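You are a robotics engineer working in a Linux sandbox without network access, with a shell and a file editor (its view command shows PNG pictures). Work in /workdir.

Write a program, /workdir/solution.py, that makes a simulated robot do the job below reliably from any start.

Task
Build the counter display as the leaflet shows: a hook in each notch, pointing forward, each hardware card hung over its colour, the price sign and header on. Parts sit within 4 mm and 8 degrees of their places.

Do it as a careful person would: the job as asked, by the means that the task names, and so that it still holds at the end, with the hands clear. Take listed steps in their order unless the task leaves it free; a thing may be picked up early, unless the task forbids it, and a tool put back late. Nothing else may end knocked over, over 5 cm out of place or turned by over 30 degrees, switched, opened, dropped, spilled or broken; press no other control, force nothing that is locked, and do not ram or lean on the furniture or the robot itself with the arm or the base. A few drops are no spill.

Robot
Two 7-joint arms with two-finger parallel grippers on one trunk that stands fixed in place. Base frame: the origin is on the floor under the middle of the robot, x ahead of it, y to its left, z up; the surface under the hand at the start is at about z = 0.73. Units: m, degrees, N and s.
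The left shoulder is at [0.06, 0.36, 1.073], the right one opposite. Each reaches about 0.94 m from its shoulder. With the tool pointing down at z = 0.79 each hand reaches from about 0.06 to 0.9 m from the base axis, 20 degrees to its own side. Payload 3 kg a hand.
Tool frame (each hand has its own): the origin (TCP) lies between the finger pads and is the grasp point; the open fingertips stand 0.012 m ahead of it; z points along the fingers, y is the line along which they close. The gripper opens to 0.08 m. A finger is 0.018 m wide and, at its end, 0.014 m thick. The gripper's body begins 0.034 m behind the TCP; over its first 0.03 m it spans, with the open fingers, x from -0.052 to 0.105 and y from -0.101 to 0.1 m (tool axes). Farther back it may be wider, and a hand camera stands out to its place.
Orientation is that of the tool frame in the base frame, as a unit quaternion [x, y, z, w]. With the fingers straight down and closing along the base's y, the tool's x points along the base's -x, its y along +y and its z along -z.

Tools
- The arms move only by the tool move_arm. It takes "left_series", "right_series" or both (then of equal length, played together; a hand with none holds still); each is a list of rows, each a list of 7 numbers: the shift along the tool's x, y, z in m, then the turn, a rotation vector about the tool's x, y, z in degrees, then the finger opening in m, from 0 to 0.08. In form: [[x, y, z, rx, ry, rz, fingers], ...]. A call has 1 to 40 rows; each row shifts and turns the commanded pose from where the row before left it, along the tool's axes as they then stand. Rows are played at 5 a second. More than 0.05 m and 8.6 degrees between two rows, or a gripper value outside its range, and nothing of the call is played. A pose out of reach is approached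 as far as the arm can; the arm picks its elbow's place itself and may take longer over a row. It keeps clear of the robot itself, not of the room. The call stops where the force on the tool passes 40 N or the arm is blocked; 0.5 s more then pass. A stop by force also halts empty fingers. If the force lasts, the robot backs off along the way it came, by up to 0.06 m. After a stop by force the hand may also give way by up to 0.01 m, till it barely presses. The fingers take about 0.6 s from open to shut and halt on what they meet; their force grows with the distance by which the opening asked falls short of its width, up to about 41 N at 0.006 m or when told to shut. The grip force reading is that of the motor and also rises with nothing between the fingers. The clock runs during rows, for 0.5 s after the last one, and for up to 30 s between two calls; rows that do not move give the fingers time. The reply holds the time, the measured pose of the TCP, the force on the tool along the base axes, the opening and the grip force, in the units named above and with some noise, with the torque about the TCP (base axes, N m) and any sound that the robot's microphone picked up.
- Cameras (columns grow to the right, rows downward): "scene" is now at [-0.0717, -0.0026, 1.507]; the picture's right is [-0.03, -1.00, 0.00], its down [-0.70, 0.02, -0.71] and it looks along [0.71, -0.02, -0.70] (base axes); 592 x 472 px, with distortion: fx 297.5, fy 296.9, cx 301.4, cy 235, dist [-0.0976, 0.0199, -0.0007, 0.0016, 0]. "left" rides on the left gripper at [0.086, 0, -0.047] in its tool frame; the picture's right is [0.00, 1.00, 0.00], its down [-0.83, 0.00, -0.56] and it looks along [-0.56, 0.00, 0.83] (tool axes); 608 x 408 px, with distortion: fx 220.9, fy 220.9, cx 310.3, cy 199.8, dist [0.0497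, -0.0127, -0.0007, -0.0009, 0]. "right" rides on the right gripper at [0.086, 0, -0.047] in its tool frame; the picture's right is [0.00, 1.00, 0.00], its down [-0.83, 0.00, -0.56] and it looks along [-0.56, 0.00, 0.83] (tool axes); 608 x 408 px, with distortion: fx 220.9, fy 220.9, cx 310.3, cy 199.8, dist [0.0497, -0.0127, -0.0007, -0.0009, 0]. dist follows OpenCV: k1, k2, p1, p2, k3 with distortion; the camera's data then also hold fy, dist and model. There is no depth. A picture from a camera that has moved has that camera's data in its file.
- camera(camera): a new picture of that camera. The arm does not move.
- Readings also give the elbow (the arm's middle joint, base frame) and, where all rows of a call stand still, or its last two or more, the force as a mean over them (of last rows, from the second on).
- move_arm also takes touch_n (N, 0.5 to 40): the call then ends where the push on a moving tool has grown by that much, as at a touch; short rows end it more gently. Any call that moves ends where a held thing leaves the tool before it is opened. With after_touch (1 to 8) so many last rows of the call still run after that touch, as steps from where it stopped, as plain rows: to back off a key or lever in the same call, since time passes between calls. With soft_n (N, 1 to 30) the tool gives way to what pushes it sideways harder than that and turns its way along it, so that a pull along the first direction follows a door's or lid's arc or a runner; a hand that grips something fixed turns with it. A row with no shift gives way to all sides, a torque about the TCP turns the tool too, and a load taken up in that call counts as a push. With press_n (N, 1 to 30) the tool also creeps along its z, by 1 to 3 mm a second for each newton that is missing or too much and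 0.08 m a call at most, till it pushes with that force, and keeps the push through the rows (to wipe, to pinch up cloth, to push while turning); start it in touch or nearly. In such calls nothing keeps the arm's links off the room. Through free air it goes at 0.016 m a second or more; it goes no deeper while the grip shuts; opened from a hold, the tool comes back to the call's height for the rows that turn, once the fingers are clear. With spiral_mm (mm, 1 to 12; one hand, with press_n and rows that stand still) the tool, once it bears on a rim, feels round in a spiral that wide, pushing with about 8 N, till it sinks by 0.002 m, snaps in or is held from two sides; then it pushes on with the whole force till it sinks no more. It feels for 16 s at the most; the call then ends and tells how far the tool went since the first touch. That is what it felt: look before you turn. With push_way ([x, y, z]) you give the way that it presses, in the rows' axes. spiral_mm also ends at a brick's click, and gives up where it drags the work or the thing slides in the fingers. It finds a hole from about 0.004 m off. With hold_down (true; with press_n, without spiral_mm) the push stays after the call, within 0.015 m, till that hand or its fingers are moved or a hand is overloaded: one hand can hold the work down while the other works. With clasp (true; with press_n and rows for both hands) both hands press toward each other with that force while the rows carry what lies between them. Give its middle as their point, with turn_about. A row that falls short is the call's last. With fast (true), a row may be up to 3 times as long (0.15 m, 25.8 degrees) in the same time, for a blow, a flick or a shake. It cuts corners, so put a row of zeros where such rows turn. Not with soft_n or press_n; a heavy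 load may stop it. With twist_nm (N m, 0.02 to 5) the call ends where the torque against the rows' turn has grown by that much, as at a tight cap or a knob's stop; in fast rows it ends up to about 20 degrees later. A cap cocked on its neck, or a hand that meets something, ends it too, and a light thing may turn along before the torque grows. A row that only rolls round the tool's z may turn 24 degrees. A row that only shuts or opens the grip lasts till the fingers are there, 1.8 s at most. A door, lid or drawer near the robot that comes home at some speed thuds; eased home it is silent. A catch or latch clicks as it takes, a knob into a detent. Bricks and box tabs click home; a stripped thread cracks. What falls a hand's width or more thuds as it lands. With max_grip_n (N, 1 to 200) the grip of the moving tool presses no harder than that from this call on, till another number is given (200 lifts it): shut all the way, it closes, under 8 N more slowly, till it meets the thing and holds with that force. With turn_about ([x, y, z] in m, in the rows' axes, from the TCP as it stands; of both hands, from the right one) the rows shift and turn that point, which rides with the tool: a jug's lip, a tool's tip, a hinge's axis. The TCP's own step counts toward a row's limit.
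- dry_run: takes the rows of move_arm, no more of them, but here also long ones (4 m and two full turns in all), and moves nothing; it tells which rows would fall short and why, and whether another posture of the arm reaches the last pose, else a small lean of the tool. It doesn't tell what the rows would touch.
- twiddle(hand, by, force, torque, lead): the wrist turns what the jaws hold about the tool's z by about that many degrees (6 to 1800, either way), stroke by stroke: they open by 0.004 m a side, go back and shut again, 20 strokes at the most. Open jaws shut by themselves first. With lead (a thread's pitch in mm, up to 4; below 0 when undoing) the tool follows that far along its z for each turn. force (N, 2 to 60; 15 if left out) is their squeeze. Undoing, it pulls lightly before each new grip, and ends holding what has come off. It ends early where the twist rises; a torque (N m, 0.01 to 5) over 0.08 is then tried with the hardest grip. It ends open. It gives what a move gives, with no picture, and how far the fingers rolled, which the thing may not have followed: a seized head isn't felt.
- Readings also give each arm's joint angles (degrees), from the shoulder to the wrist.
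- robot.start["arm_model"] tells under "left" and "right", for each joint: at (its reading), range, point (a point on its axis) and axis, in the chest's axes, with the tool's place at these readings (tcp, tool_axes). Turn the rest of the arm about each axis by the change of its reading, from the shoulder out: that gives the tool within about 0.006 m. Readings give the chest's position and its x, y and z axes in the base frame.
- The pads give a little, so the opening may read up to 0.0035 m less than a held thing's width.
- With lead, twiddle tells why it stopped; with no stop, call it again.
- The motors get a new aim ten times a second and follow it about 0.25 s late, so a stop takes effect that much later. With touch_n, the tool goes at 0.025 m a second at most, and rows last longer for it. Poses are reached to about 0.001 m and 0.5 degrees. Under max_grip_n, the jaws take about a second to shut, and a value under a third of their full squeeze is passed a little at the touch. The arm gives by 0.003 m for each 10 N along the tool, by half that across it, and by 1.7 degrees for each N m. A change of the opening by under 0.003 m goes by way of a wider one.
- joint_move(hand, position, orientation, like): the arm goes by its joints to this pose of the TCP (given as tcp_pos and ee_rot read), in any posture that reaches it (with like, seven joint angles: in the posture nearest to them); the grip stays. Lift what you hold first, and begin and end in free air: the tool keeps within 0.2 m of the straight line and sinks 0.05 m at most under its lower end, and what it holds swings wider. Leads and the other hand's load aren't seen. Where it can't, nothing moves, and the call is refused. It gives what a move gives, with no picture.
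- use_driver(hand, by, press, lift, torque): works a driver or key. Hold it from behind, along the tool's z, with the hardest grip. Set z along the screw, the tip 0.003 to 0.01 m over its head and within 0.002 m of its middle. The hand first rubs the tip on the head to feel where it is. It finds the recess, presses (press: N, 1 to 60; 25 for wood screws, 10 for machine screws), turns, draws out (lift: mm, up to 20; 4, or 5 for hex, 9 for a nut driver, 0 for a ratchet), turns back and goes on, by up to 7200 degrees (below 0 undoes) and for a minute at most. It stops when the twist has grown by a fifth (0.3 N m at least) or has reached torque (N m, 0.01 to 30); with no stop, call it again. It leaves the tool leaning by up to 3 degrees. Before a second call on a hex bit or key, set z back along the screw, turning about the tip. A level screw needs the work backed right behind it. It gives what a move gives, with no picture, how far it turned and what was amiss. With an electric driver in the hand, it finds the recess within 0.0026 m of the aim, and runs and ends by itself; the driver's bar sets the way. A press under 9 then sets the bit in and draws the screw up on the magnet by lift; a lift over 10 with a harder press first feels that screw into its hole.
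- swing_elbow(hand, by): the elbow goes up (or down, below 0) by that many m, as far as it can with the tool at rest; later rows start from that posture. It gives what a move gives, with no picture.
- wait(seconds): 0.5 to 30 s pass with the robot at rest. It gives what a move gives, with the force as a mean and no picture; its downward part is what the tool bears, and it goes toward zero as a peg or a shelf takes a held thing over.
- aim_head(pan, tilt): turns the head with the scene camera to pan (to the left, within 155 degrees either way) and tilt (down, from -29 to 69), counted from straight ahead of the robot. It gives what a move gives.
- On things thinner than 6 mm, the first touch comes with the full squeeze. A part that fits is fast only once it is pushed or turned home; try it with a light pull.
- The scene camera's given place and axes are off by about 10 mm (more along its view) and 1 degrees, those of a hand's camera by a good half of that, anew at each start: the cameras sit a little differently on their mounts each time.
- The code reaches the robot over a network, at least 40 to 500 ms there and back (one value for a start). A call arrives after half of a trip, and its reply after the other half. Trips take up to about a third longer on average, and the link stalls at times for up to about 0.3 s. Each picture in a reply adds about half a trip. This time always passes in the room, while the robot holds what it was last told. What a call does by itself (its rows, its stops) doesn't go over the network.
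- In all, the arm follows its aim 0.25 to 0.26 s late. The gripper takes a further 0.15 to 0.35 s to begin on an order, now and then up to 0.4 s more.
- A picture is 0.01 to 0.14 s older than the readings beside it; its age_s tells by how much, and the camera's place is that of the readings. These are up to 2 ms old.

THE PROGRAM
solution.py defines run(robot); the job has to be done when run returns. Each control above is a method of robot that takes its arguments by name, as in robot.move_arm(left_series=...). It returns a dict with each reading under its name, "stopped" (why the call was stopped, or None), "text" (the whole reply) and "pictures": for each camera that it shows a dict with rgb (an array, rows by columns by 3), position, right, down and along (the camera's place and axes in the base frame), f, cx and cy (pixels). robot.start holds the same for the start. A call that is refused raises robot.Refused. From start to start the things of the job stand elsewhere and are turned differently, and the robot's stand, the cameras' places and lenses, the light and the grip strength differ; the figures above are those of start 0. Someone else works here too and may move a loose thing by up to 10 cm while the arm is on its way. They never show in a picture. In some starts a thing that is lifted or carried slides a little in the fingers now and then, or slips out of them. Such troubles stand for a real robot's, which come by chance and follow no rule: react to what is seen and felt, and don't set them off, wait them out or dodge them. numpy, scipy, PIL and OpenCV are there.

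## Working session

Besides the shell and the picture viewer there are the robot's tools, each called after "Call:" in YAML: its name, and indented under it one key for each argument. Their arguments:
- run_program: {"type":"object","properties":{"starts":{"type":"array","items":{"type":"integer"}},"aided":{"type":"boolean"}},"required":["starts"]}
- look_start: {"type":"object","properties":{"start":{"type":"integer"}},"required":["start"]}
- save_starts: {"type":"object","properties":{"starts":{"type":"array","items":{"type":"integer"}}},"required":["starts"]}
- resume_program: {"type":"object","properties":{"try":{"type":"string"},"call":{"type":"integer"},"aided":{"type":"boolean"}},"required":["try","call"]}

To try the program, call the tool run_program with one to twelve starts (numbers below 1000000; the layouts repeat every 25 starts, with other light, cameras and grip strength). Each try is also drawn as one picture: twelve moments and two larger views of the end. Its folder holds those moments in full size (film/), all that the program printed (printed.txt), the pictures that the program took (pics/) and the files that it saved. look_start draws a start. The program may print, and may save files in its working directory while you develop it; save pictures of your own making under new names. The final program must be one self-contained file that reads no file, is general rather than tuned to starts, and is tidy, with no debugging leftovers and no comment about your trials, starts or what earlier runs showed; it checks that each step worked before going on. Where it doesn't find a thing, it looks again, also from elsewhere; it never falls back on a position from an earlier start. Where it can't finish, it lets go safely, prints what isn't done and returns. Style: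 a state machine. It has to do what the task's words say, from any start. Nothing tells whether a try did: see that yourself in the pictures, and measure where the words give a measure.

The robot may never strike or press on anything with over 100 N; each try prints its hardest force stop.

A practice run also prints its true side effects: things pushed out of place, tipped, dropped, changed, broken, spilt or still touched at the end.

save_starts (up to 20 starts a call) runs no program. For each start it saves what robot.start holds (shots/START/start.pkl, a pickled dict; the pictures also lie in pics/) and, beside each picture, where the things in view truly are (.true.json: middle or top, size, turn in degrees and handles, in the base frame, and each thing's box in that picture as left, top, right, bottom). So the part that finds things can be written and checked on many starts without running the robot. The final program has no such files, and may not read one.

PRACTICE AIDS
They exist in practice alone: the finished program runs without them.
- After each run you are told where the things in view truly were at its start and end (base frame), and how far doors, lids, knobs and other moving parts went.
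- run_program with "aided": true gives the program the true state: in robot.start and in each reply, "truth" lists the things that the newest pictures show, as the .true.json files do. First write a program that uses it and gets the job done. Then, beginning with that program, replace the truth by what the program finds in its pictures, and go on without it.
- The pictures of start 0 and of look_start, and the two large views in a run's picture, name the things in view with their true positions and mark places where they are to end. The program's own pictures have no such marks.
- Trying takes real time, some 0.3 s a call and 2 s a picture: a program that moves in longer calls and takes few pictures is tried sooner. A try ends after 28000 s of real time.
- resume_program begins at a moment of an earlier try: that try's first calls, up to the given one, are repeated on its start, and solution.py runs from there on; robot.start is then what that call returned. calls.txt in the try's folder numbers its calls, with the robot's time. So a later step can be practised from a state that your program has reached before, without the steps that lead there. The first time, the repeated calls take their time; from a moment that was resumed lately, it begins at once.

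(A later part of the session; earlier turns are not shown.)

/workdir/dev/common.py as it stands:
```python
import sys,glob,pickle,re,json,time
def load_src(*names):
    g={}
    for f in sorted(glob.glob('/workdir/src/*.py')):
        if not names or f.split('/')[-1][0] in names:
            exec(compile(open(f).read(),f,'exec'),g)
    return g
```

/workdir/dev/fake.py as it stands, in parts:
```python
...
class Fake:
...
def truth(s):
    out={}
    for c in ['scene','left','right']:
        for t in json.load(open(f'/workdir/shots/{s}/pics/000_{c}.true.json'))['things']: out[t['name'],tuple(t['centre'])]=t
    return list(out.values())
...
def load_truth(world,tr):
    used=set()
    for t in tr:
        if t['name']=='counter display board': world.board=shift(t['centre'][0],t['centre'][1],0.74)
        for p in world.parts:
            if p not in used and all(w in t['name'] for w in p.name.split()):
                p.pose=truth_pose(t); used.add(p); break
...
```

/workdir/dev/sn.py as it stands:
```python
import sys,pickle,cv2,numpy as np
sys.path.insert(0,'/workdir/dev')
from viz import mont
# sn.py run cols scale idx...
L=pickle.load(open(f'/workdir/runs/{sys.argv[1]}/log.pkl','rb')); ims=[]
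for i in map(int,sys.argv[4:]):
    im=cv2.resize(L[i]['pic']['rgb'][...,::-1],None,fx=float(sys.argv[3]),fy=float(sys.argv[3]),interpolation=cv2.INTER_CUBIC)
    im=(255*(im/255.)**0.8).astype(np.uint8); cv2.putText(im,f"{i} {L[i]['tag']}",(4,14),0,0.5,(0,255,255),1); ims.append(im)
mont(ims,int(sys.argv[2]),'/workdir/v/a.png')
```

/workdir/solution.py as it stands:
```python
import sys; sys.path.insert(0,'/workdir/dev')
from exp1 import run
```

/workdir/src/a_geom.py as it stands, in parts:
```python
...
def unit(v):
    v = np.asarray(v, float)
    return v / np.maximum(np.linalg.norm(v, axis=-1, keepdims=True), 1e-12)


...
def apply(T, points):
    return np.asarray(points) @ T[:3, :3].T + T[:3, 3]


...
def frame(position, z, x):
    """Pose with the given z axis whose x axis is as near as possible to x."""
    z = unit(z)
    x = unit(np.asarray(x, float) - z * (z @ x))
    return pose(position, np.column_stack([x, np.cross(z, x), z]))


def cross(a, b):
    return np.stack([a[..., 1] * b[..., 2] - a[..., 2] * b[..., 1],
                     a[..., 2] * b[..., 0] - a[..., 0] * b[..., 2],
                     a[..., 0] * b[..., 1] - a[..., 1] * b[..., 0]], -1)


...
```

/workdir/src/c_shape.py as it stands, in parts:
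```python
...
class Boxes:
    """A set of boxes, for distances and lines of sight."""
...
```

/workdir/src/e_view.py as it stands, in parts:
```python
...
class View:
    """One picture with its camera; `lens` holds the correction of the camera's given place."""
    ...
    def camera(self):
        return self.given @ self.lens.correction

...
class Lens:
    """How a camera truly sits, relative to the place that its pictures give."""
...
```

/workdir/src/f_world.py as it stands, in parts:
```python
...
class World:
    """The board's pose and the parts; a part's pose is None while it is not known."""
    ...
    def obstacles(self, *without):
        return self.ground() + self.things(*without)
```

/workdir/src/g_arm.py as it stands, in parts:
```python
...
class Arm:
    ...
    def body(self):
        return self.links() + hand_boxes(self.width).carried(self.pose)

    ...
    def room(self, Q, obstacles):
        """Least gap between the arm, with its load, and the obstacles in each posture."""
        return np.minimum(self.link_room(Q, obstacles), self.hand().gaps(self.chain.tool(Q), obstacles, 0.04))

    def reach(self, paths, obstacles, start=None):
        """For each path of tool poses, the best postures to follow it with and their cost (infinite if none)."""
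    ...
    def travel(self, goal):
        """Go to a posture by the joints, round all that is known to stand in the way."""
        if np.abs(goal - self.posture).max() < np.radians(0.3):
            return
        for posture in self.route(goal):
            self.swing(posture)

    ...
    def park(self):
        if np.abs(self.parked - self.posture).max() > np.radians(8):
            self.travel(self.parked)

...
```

View /workdir/v/a1.png

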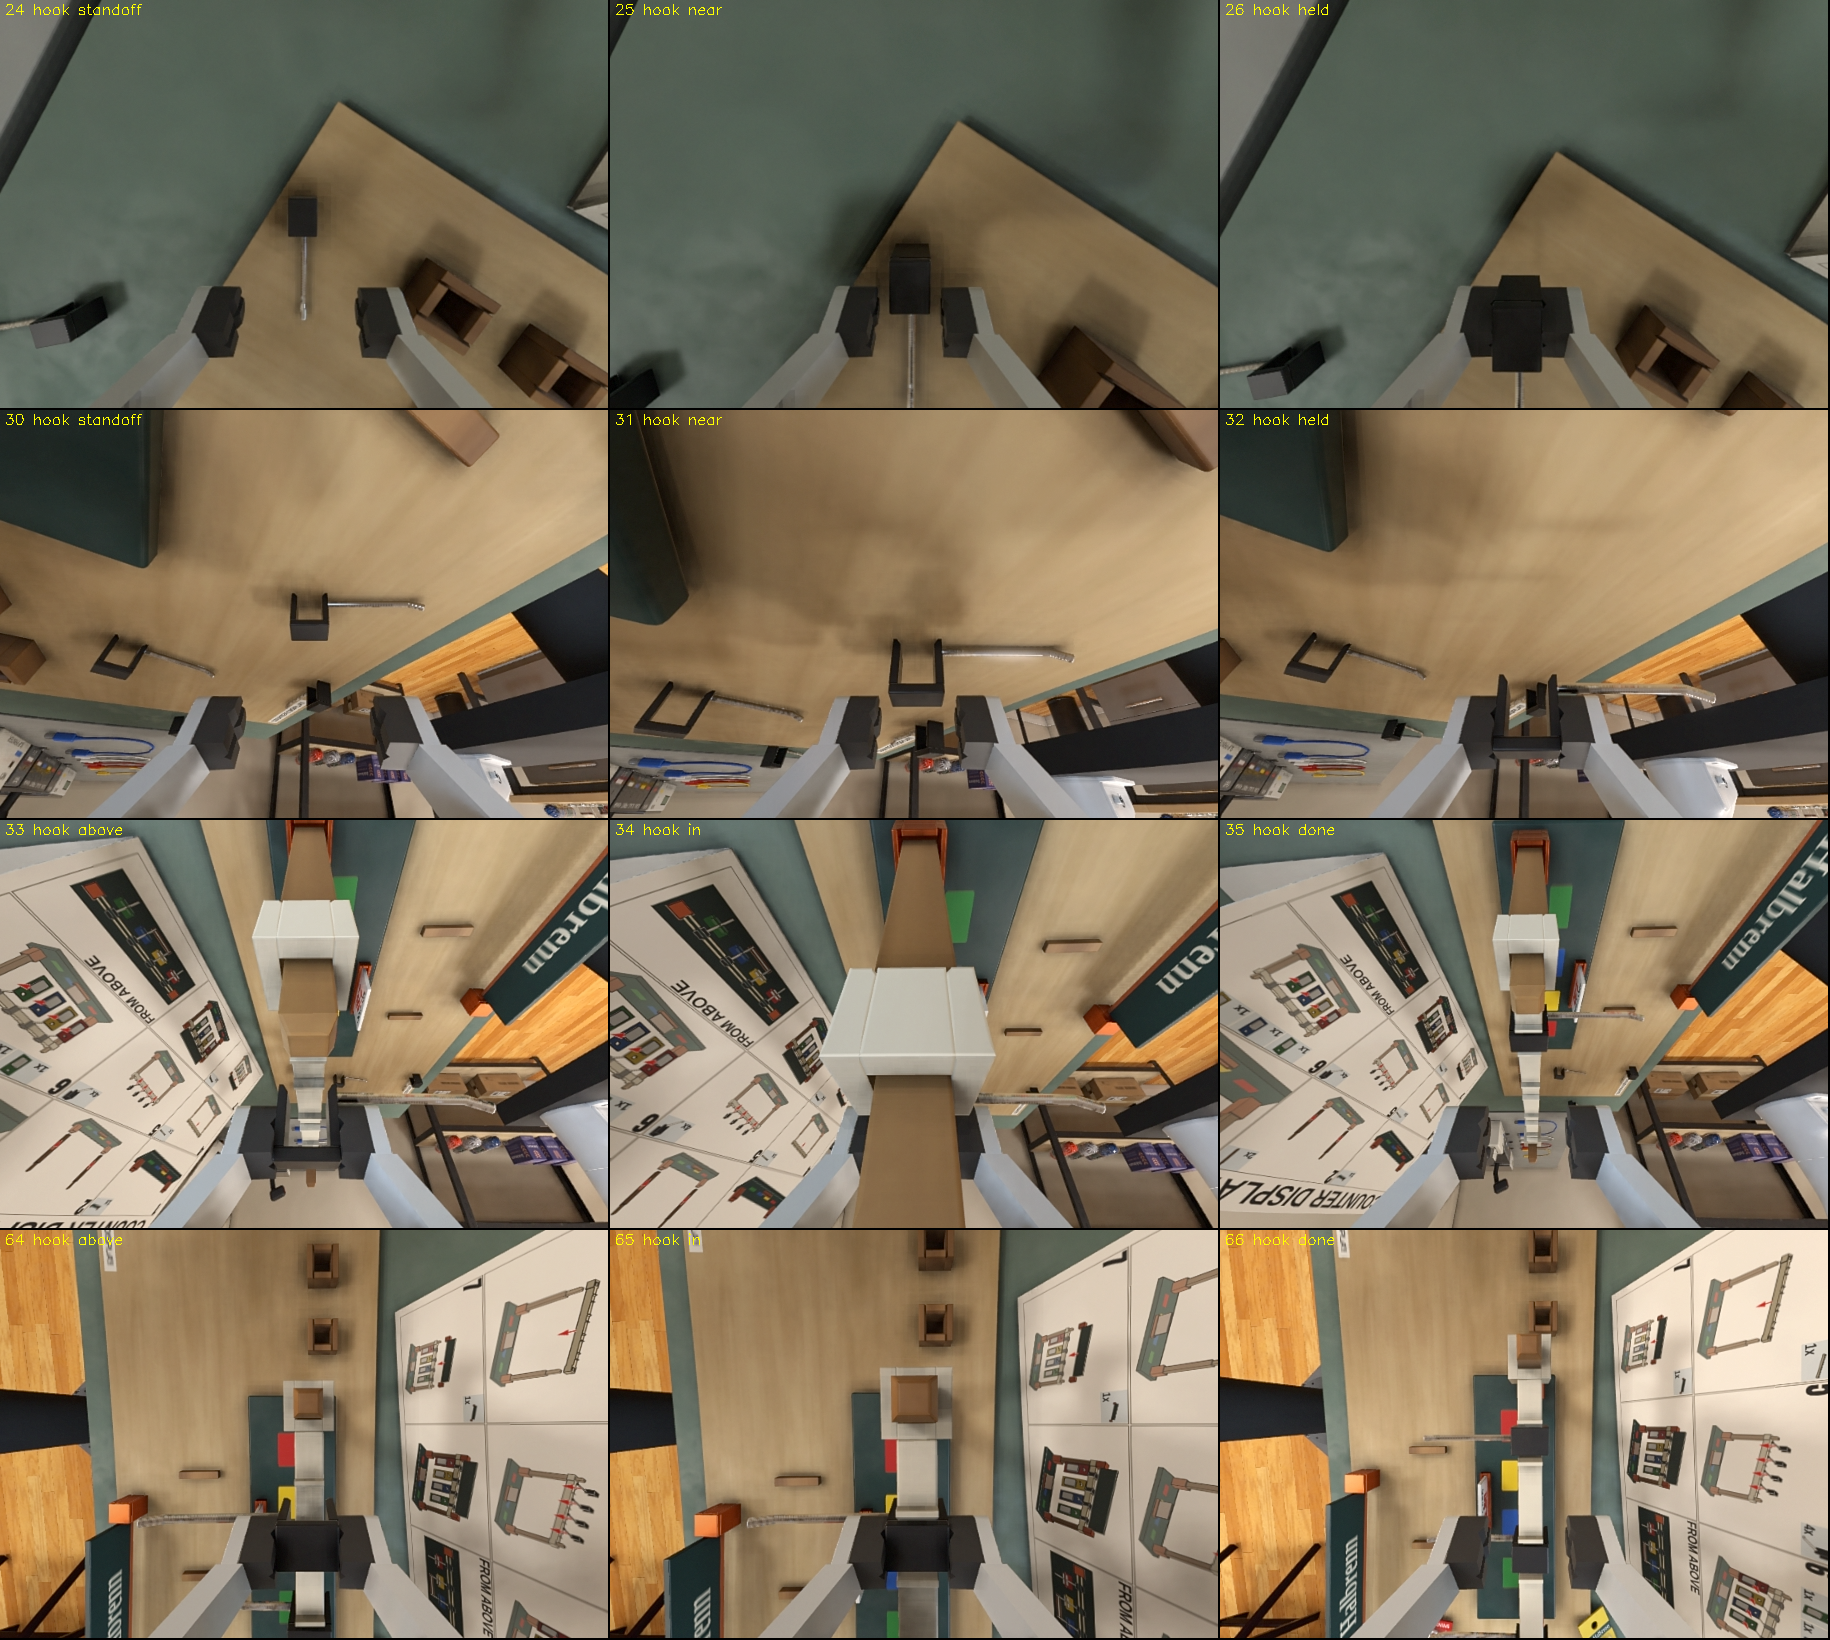

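View /workdir/v/a2.png

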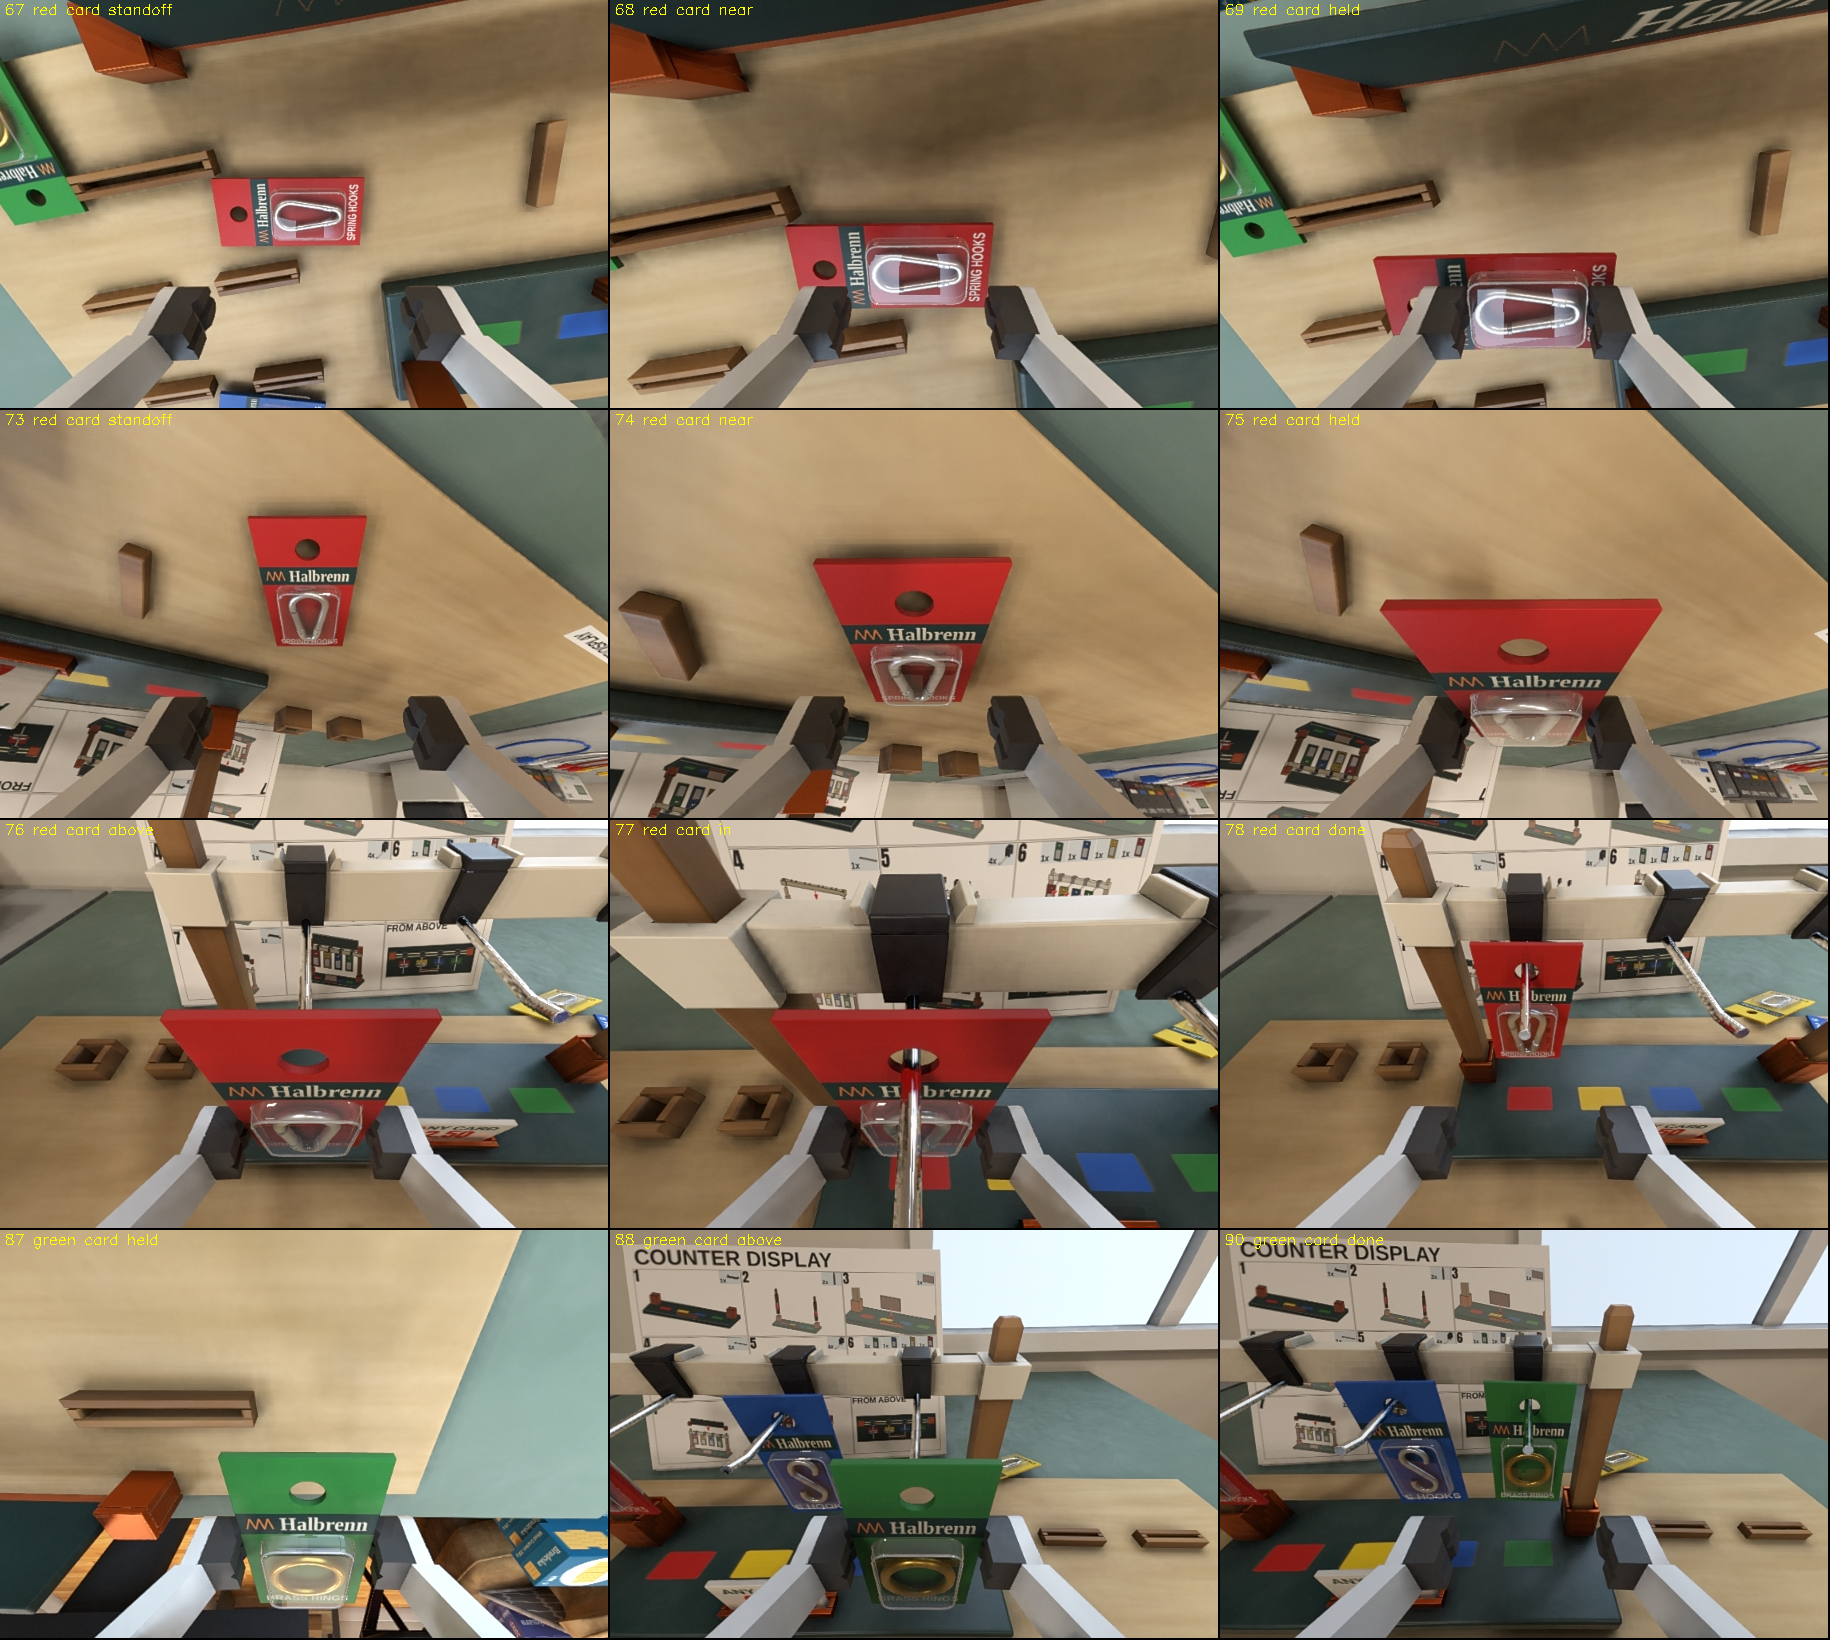

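```bash
cd /workdir
cat > dev/exp2.py <<'E'
import sys; sys.path.insert(0,'/workdir/dev')
from fake import *
SURVEY=[((-170,330,330),(-150,330,0),-X),((110,400,330),(110,380,0),-X),((90,130,330),(70,100,0),-X),((-170,80,330),(-120,80,0),-X),
        ((-50,-20,300),(0,200,0),Y),((-170,200,300),(50,150,0),X),((-30,330,300),(20,100,0),-Y)]
CLOSE=[((30,130,170),(55,20,16),-Y),((30,20,190),(55,20,16),-X),((-20,-40,160),(55,40,16),unit((1,1,0)))]
def tool_for(arm,B,mount,eye,target,down):
    m=np.array([1,arm.outward[1],1]); eye=apply(B,np.array(eye)*m/1000); target=apply(B,np.array(target)*m/1000)
    for pull in np.arange(0,0.2,0.02):
        e=eye+pull*unit((arm.chain.shoulder-eye)*(1,1,0))
        T=frame(e,target-e,np.cross(down*m,target-e))@inv(mount)
        obs=arm.world.obstacles()+arm.other.body()
        Q,c=arm.reach(T[None,None],obs)
        if np.isfinite(c[0]) and c[0]<2 and arm.room(Q[0],obs)[0]>0.02: return Q[0,0],pull,c[0]
    return None,None,None
def mount_of(robot,arm):
    return inv(arm.pose)@View(robot.start['pictures'][arm.side],Lens()).given
def run(robot):
    n=int(re.search(r'start(\d+)',__import__('os').getcwd()).group(1))%25
    w=World(); rig=Rig(robot,w); load_truth(w,truth(n)); log=[]
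    mounts={a:mount_of(robot,a) for a in rig.arms}
    def snap(h,tag):
        r=robot.camera(camera=h)
        log.append(dict(hand=h,tag=tag,pic=r['pictures'][h],truth=r.get('truth'),r={k:v for k,v in rig.readings.items() if k not in('pictures','truth','arm_model')}))
    for a in rig.arms: a.park()
    snap('scene','scene')
    for tag,views in (('high',SURVEY),('close',CLOSE)):
        for a in rig.arms:
            for v in views:
                q,pull,c=tool_for(a,w.board,mounts[a],*v)
                if q is None: print('skip',a.side,v); continue
                try: a.travel(q)
                except Trouble as e: print(e); continue
                snap(a.side,tag)
            a.park()
    pickle.dump(log,open('log.pkl','wb')); print(len(log),rig.readings['t'])
if __name__=='__main__':
  for n in (0,1,2):
    R=Fake(n); w=World(); rig=Rig(R,w); load_truth(w,truth(n)); print(w.board[:3,3])
    ms={a:mount_of(R,a) for a in rig.arms}
    for a in rig.arms:
        a.other.body=lambda:Boxes()
        for v in SURVEY+CLOSE:
            q,pull,c=tool_for(a,w.board,ms[a],*v); print(a.side,v[0],None if q is None else (np.degrees(q).round(),round(pull,2),round(c,2)))
E
python dev/exp2.py
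```

```text
[ 0.725 -0.03   0.74 ]
left (-170, 330, 330) (array([-32.,  -8.,  55., 147., 109.,  -9.,  93.]), np.float64(0.0), np.float64(0.92))
left (110, 400, 330) (array([ -27.,   30.,   27.,  108.,  -28.,   13., -161.]), np.float64(0.0), np.float64(0.34))
left (90, 130, 330) (array([   4.,   32.,   18.,   99.,  -36.,   24., -131.]), np.float64(0.0), np.float64(0.28))
left (-170, 80, 330) (array([ 37.,   3.,  -3., 136., -83.,  22., -72.]), np.float64(0.0), np.float64(0.32))
left (-50, -20, 300) (array([ 51.,  29., -26.,  94.,   8.,  51., 114.]), np.float64(0.0), np.float64(0.91))
left (-170, 200, 300) (array([ 12.,  14.,   5., 113.,  10.,  49.,  11.]), np.float64(0.0), np.float64(0.06))
left (-30, 330, 300) (array([ 12.,  19.,   1., 108.,   1.,  44., -78.]), np.float64(0.0), np.float64(0.15))
left (30, 130, 170) (array([ 29.,  52.,  -4.,  72.,  -0.,  47., -62.]), np.float64(0.0), np.float64(0.13))
left (30, 20, 190) (array([ 24.,  47.,   5.,  91., -83.,  21., -79.]), np.float64(0.0), np.float64(0.16))
left (-20, -40, 160) (array([29., 66., -1., 45., -2., 69., 74.]), np.float64(0.0), np.float64(0.37))
right (-170, 330, 330) (array([ -10.,   -5.,    0.,  141., -138.,   -9.,  -49.]), np.float64(0.0), np.float64(0.62))
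right (110, 400, 330) (array([ -42.,   34.,   37.,  106.,  -35.,   15., -162.]), np.float64(0.0), np.float64(0.37))
right (90, 130, 330) (array([  -3.,   29.,   20.,  104.,  -35.,   20., -137.]), np.float64(0.0), np.float64(0.3))
right (-170, 80, 330) (array([ 28.,  -1.,  -2., 141., -90.,  17., -70.]), np.float64(0.0), np.float64(0.5))
right (-50, -20, 300) (array([ 46.,  24., -25., 102.,   6.,  48., 110.]), np.float64(0.0), np.float64(0.7))
right (-170, 200, 300) (array([  7.,  12.,   4., 116.,  11.,  49.,   5.]), np.float64(0.0), np.float64(0.03))
right (-30, 330, 300) (array([  5.,  17.,   3., 110.,   1.,  43., -84.]), np.float64(0.0), np.float64(0.18))
right (30, 130, 170) (array([ 25.,  47.,  -3.,  81.,  -1.,  43., -66.]), np.float64(0.0), np.float64(0.15))
right (30, 20, 190) (array([ 20.,  44.,   3.,  96., -91.,  16., -73.]), np.float64(0.0), np.float64(0.16))
right (-20, -40, 160) (array([24., 56., -1., 63., -3., 61., 71.]), np.float64(0.0), np.float64(0.1))
[ 0.725 -0.13   0.74 ]
left (-170, 330, 330) (array([ 12.,  -8.,  -0., 150., -83.,   8., -88.]), np.float64(0.0), np.float64(0.93))
left (110, 400, 330) (array([ -16.,   30.,   23.,  105.,  -37.,   15., -144.]), np.float64(0.0), np.float64(0.33))
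left (90, 130, 330) (array([  15.,   39.,   16.,   86.,  -37.,   31., -125.]), np.float64(0.0), np.float64(0.28))
left (-170, 80, 330) (array([ 45.,  12.,  -2., 124., -72.,  29., -75.]), np.float64(0.0), np.float64(0.17))
left (-50, -20, 300) (array([ 65.,  45., -43.,  76.,  26.,  62., 113.]), np.float64(0.0), np.float64(0.87))
left (-170, 200, 300) (array([ 23.,  20.,   3., 105.,   9.,  50.,  20.]), np.float64(0.0), np.float64(0.05))
left (-30, 330, 300) (array([ 23.,  23.,  -2., 100.,  -0.,  46., -69.]), np.float64(0.0), np.float64(0.16))
left (30, 130, 170) (array([ 33.,  70.,  -0.,  38.,  -5.,  63., -55.]), np.float64(0.0), np.float64(0.66))
left (30, 20, 190) (array([ 34.,  56.,   2.,  76., -67.,  27., -89.]), np.float64(0.0), np.float64(0.2))
left (-20, -40, 160) (array([34., 58., -0., 64., -0., 44., 79.]), np.float64(0.04), np.float64(0.12))
right (-170, 330, 330) (array([ -0.,  -9.,  -2., 151.,  90.,   1.,  89.]), np.float64(0.0), np.float64(0.99))
right (110, 400, 330) (array([ -57.,   42.,   48.,  101.,  -40.,   20., -170.]), np.float64(0.0), np.float64(0.39))
right (90, 130, 330) (array([   8.,   24.,    1.,  111.,   -1.,   14., -169.]), np.float64(0.0), np.float64(0.31))
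right (-170, 80, 330) (array([  13.,   -6.,   -2.,  146., -107.,    8.,  -64.]), np.float64(0.0), np.float64(0.73))
right (-50, -20, 300) (array([ 62.,  25., -51., 110.,  21.,  47.,  92.]), np.float64(0.0), np.float64(0.25))
right (-170, 200, 300) (array([  1.,  10.,   1., 118.,  12.,  51.,  -6.]), np.float64(0.0), np.float64(0.03))
right (-30, 330, 300) (array([ -1.,  16.,  -0., 111.,   5.,  43., -95.]), np.float64(0.0), np.float64(0.18))
right (30, 130, 170) (array([ 16.,  41.,  -1.,  92.,  -1.,  38., -74.]), np.float64(0.0), np.float64(0.14))
right (30, 20, 190) (array([  14.,   40.,   -0.,  102., -107.,    9.,  -63.]), np.float64(0.0), np.float64(0.19))
right (-20, -40, 160) (array([17., 48.,  0., 79., -5., 54., 65.]), np.float64(0.0), np.float64(0.1))
[ 0.725 -0.13   0.74 ]
left (-170, 330, 330) (array([ 13.,  -8.,  -0., 150., -83.,   8., -88.]), np.float64(0.0), np.float64(0.91))
left (110, 400, 330) (array([ -16.,   30.,   23.,  105.,  -37.,   15., -144.]), np.float64(0.0), np.float64(0.31))
left (90, 130, 330) (array([  15.,   39.,   16.,   86.,  -37.,   31., -125.]), np.float64(0.0), np.float64(0.27))
left (-170, 80, 330) (array([ 45.,  12.,  -2., 124., -72.,  29., -75.]), np.float64(0.0), np.float64(0.16))
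left (-50, -20, 300) (array([ 65.,  45., -43.,  76.,  26.,  62., 113.]), np.float64(0.0), np.float64(0.89))
left (-170, 200, 300) (array([ 23.,  20.,   3., 105.,   9.,  50.,  20.]), np.float64(0.0), np.float64(0.03))
left (-30, 330, 300) (array([ 23.,  23.,  -2., 100.,  -0.,  46., -69.]), np.float64(0.0), np.float64(0.14))
left (30, 130, 170) (array([ 33.,  70.,  -0.,  39.,  -5.,  63., -55.]), np.float64(0.0), np.float64(0.62))
left (30, 20, 190) (array([ 34.,  56.,   2.,  76., -67.,  27., -89.]), np.float64(0.0), np.float64(0.18))
left (-20, -40, 160) (array([34., 58., -0., 64., -0., 44., 79.]), np.float64(0.04), np.float64(0.12))
right (-170, 330, 330) (array([ -0.,  -9.,  -2., 151.,  90.,   1.,  89.]), np.float64(0.0), np.float64(0.98))
right (110, 400, 330) (array([ -60.,   44.,   52.,  100.,  -46.,   22., -167.]), np.float64(0.0), np.float64(0.41))
right (90, 130, 330) (array([   8.,   24.,    1.,  111.,   -1.,   14., -169.]), np.float64(0.0), np.float64(0.32))
right (-170, 80, 330) (array([  13.,   -6.,   -2.,  146., -107.,    8.,  -65.]), np.float64(0.0), np.float64(0.73))
right (-50, -20, 300) (array([ 62.,  25., -51., 110.,  21.,  46.,  92.]), np.float64(0.0), np.float64(0.23))
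right (-170, 200, 300) (array([  2.,  10.,  -1., 118.,  12.,  50.,  -6.]), np.float64(0.0), np.float64(0.05))
right (-30, 330, 300) (array([ -1.,  16.,  -0., 111.,   5.,  43., -95.]), np.float64(0.0), np.float64(0.19))
right (30, 130, 170) (array([ 16.,  41.,  -1.,  92.,  -1.,  38., -74.]), np.float64(0.0), np.float64(0.16))
right (30, 20, 190) (array([  14.,   40.,   -0.,  101., -107.,    9.,  -63.]), np.float64(0.0), np.float64(0.19))
right (-20, -40, 160) (array([17., 48.,  0., 79., -5., 53., 65.]), np.float64(0.0), np.float64(0.12))
```

```bash
cd /workdir && python - <<'E'
s=open('dev/exp2.py').read()
a=s.index('SURVEY=');b=s.index('CLOSE=')
s=s[:a]+'''SURVEY=[((-250,400,310),(-90,380,0),X),((-30,330,300),(20,100,0),-Y),((110,400,330),(110,380,0),-X),((90,130,330),(70,100,0),-X),((-150,80,330),(-120,80,0),-X),
        ((-170,200,300),(50,150,0),X),((-50,20,300),(0,220,0),Y)]
'''+s[b:]
open('dev/exp2.py','w').write(s)
open('solution.py','w').write("import sys; sys.path.insert(0,'/workdir/dev')\nfrom exp2 import run\n")
E
```

```text
(no output)
```

Call:
run_program:
  starts: [25,26,27]
  aided: true

```text
start 25: the program ran to its end; ended at 77 s after 49 calls; force stops 0; side effects: none; picture: runs/008_start25/film.png
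truly, at the start (base frame, m): display post middle [0.825, 0.21, 0.835], turned -90.0 degrees; display post middle [0.825, 0.29, 0.835], turned -90.0 degrees; display crossbar middle [0.665, -0.03, 0.76], turned -90.0 degrees; display hook middle [0.699, 0.173, 0.752], turned 85.0 degrees; display hook middle [0.886, 0.303, 0.752], turned -176.0 degrees; display hook middle [0.661, 0.362, 0.752], turned -132.0 degrees; display hook middle [0.836, 0.397, 0.752], turned 108.0 degrees; red hardware card middle [0.92, -0.284, 0.739], turned -32.0 degrees; yellow hardware card middle [0.667, -0.393, 0.747], turned 175.0 degrees; blue hardware card middle [0.703, -0.453, 0.748], turned 117.0 degrees; green hardware card middle [0.855, -0.368, 0.747], turned 171.0 degrees; price sign middle [0.625, -0.33, 0.761], turned -90.0 degrees; header sign middle [0.544, 0.102, 0.768], turned -86.0 degrees; counter display board middle [0.725, -0.03, 0.746], turned -90.0 degrees; display plinth middle [0.787, -0.03, 0.766], turned -90.0 degrees
truly, at the end (base frame, m): display post middle [0.825, 0.21, 0.835], turned -90.0 degrees; display post middle [0.825, 0.29, 0.835], turned -90.0 degrees; display crossbar middle [0.665, -0.03, 0.76], turned -90.0 degrees; display hook middle [0.699, 0.173, 0.752], turned 85.0 degrees; display hook middle [0.886, 0.303, 0.752], turned -176.0 degrees; display hook middle [0.661, 0.362, 0.752], turned -132.0 degrees; display hook middle [0.836, 0.397, 0.752], turned 108.0 degrees; red hardware card middle [0.92, -0.284, 0.739], turned -32.0 degrees; yellow hardware card middle [0.667, -0.393, 0.747], turned 175.0 degrees; blue hardware card middle [0.703, -0.453, 0.748], turned 117.0 degrees; green hardware card middle [0.855, -0.368,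 0.747], turned 171.0 degrees; price sign middle [0.625, -0.33, 0.761], turned -90.0 degrees; header sign middle [0.544, 0.102, 0.768], turned -86.0 degrees
21 77.4

start 26: the program ran to its end; ended at 84 s after 49 calls; force stops 0; side effects: none; picture: runs/008_start26/film.png
truly, at the start (base frame, m): display post middle [0.825, 0.11, 0.835], turned -90.0 degrees; display post middle [0.825, 0.19, 0.835], turned -90.0 degrees; display crossbar middle [0.665, -0.13, 0.76], turned -90.0 degrees; display hook middle [0.8, 0.275, 0.752], turned -58.0 degrees; display hook middle [0.72, 0.152, 0.752], turned -105.0 degrees; display hook middle [0.666, 0.4, 0.742], turned -137.0 degrees; display hook middle [0.581, 0.172, 0.752], turned 176.0 degrees; red hardware card middle [0.665, -0.352, 0.747], turned -11.0 degrees; yellow hardware card middle [0.912, -0.349, 0.742], turned -157.0 degrees; blue hardware card middle [0.853, -0.411, 0.747], turned -20.0 degrees; green hardware card middle [0.594, -0.497, 0.747], turned 90.0 degrees; price sign middle [0.625, -0.43, 0.761], turned -90.0 degrees; header sign middle [0.575, -0.251, 0.773], turned 87.0 degrees; counter display board middle [0.725, -0.13, 0.746], turned -90.0 degrees; display plinth middle [0.787, -0.13, 0.766], turned -90.0 degrees
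truly, at the end (base frame, m): display post middle [0.825, 0.11, 0.835], turned -90.0 degrees; display post middle [0.825, 0.19, 0.835], turned -90.0 degrees; display crossbar middle [0.665, -0.13, 0.76], turned -90.0 degrees; display hook middle [0.8, 0.275, 0.752], turned -58.0 degrees; display hook middle [0.72, 0.152, 0.752], turned -105.0 degrees; display hook middle [0.666, 0.4, 0.742], turned -137.0 degrees; display hook middle [0.581, 0.172, 0.752], turned 176.0 degrees; red hardware card middle [0.665, -0.352, 0.747], turned -11.0 degrees; yellow hardware card middle [0.912, -0.349, 0.742], turned -157.0 degrees; blue hardware card middle [0.853, -0.411, 0.747], turned -20.0 degrees; green hardware card middle [0.594, -0.497, 0.747], turned 90.0 degrees; price sign middle [0.625, -0.43, 0.761], turned -90.0 degrees; header sign middle [0.575, -0.251, 0.773], turned 87.0 degrees
21 83.7

start 27: the program ran to its end; ended at 78 s after 49 calls; force stops 0; side effects: none; picture: runs/008_start27/film.png
truly, at the start (base frame, m): display post middle [0.825, 0.11, 0.835], turned -90.0 degrees; display post middle [0.825, 0.19, 0.835], turned -90.0 degrees; display crossbar middle [0.689, -0.23, 0.759], turned 89.0 degrees; display hook middle [0.752, 0.162, 0.752], turned -147.0 degrees; display hook middle [0.592, 0.163, 0.752], turned 30.0 degrees; display hook middle [0.884, 0.246, 0.76], turned -66.0 degrees; display hook middle [0.62, 0.273, 0.752], turned -96.0 degrees; red hardware card middle [0.846, -0.15, 0.762], turned -73.0 degrees; yellow hardware card middle [0.665, -0.548, 0.747], turned 170.0 degrees; blue hardware card middle [0.57, -0.456, 0.747], turned -8.0 degrees; green hardware card middle [0.728, -0.448, 0.75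], turned -75.0 degrees; price sign middle [0.625, -0.43, 0.761], turned -90.0 degrees; header sign middle [0.6, -0.13, 0.773], turned -90.0 degrees; counter display board middle [0.725, -0.13, 0.746], turned -90.0 degrees; display plinth middle [0.787, -0.13, 0.766], turned -90.0 degrees
truly, at the end (base frame, m): display post middle [0.825, 0.11, 0.835], turned -90.0 degrees; display post middle [0.825, 0.19, 0.835], turned -90.0 degrees; display crossbar middle [0.689, -0.23, 0.759], turned 89.0 degrees; display hook middle [0.752, 0.162, 0.752], turned -147.0 degrees; display hook middle [0.592, 0.163, 0.752], turned 30.0 degrees; display hook middle [0.884, 0.246, 0.76], turned -66.0 degrees; display hook middle [0.62, 0.273, 0.752], turned -96.0 degrees; red hardware card middle [0.846, -0.15, 0.762], turned -73.0 degrees; yellow hardware card middle [0.665, -0.548, 0.747], turned 170.0 degrees; blue hardware card middle [0.57, -0.456, 0.747], turned -8.0 degrees; green hardware card middle [0.728, -0.448, 0.75], turned -75.0 degrees; price sign middle [0.625, -0.43, 0.761], turned -90.0 degrees; header sign middle [0.6, -0.13, 0.773], turned -90.0 degrees
21 77.7
```

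```bash
cd /workdir && python dev/sn.py 008_start27 4 0.75 1 2 3 4 5 6 7 8 9 10 11 12 13 14 15 16 17 18 19 20
```

```text
(no output)
```

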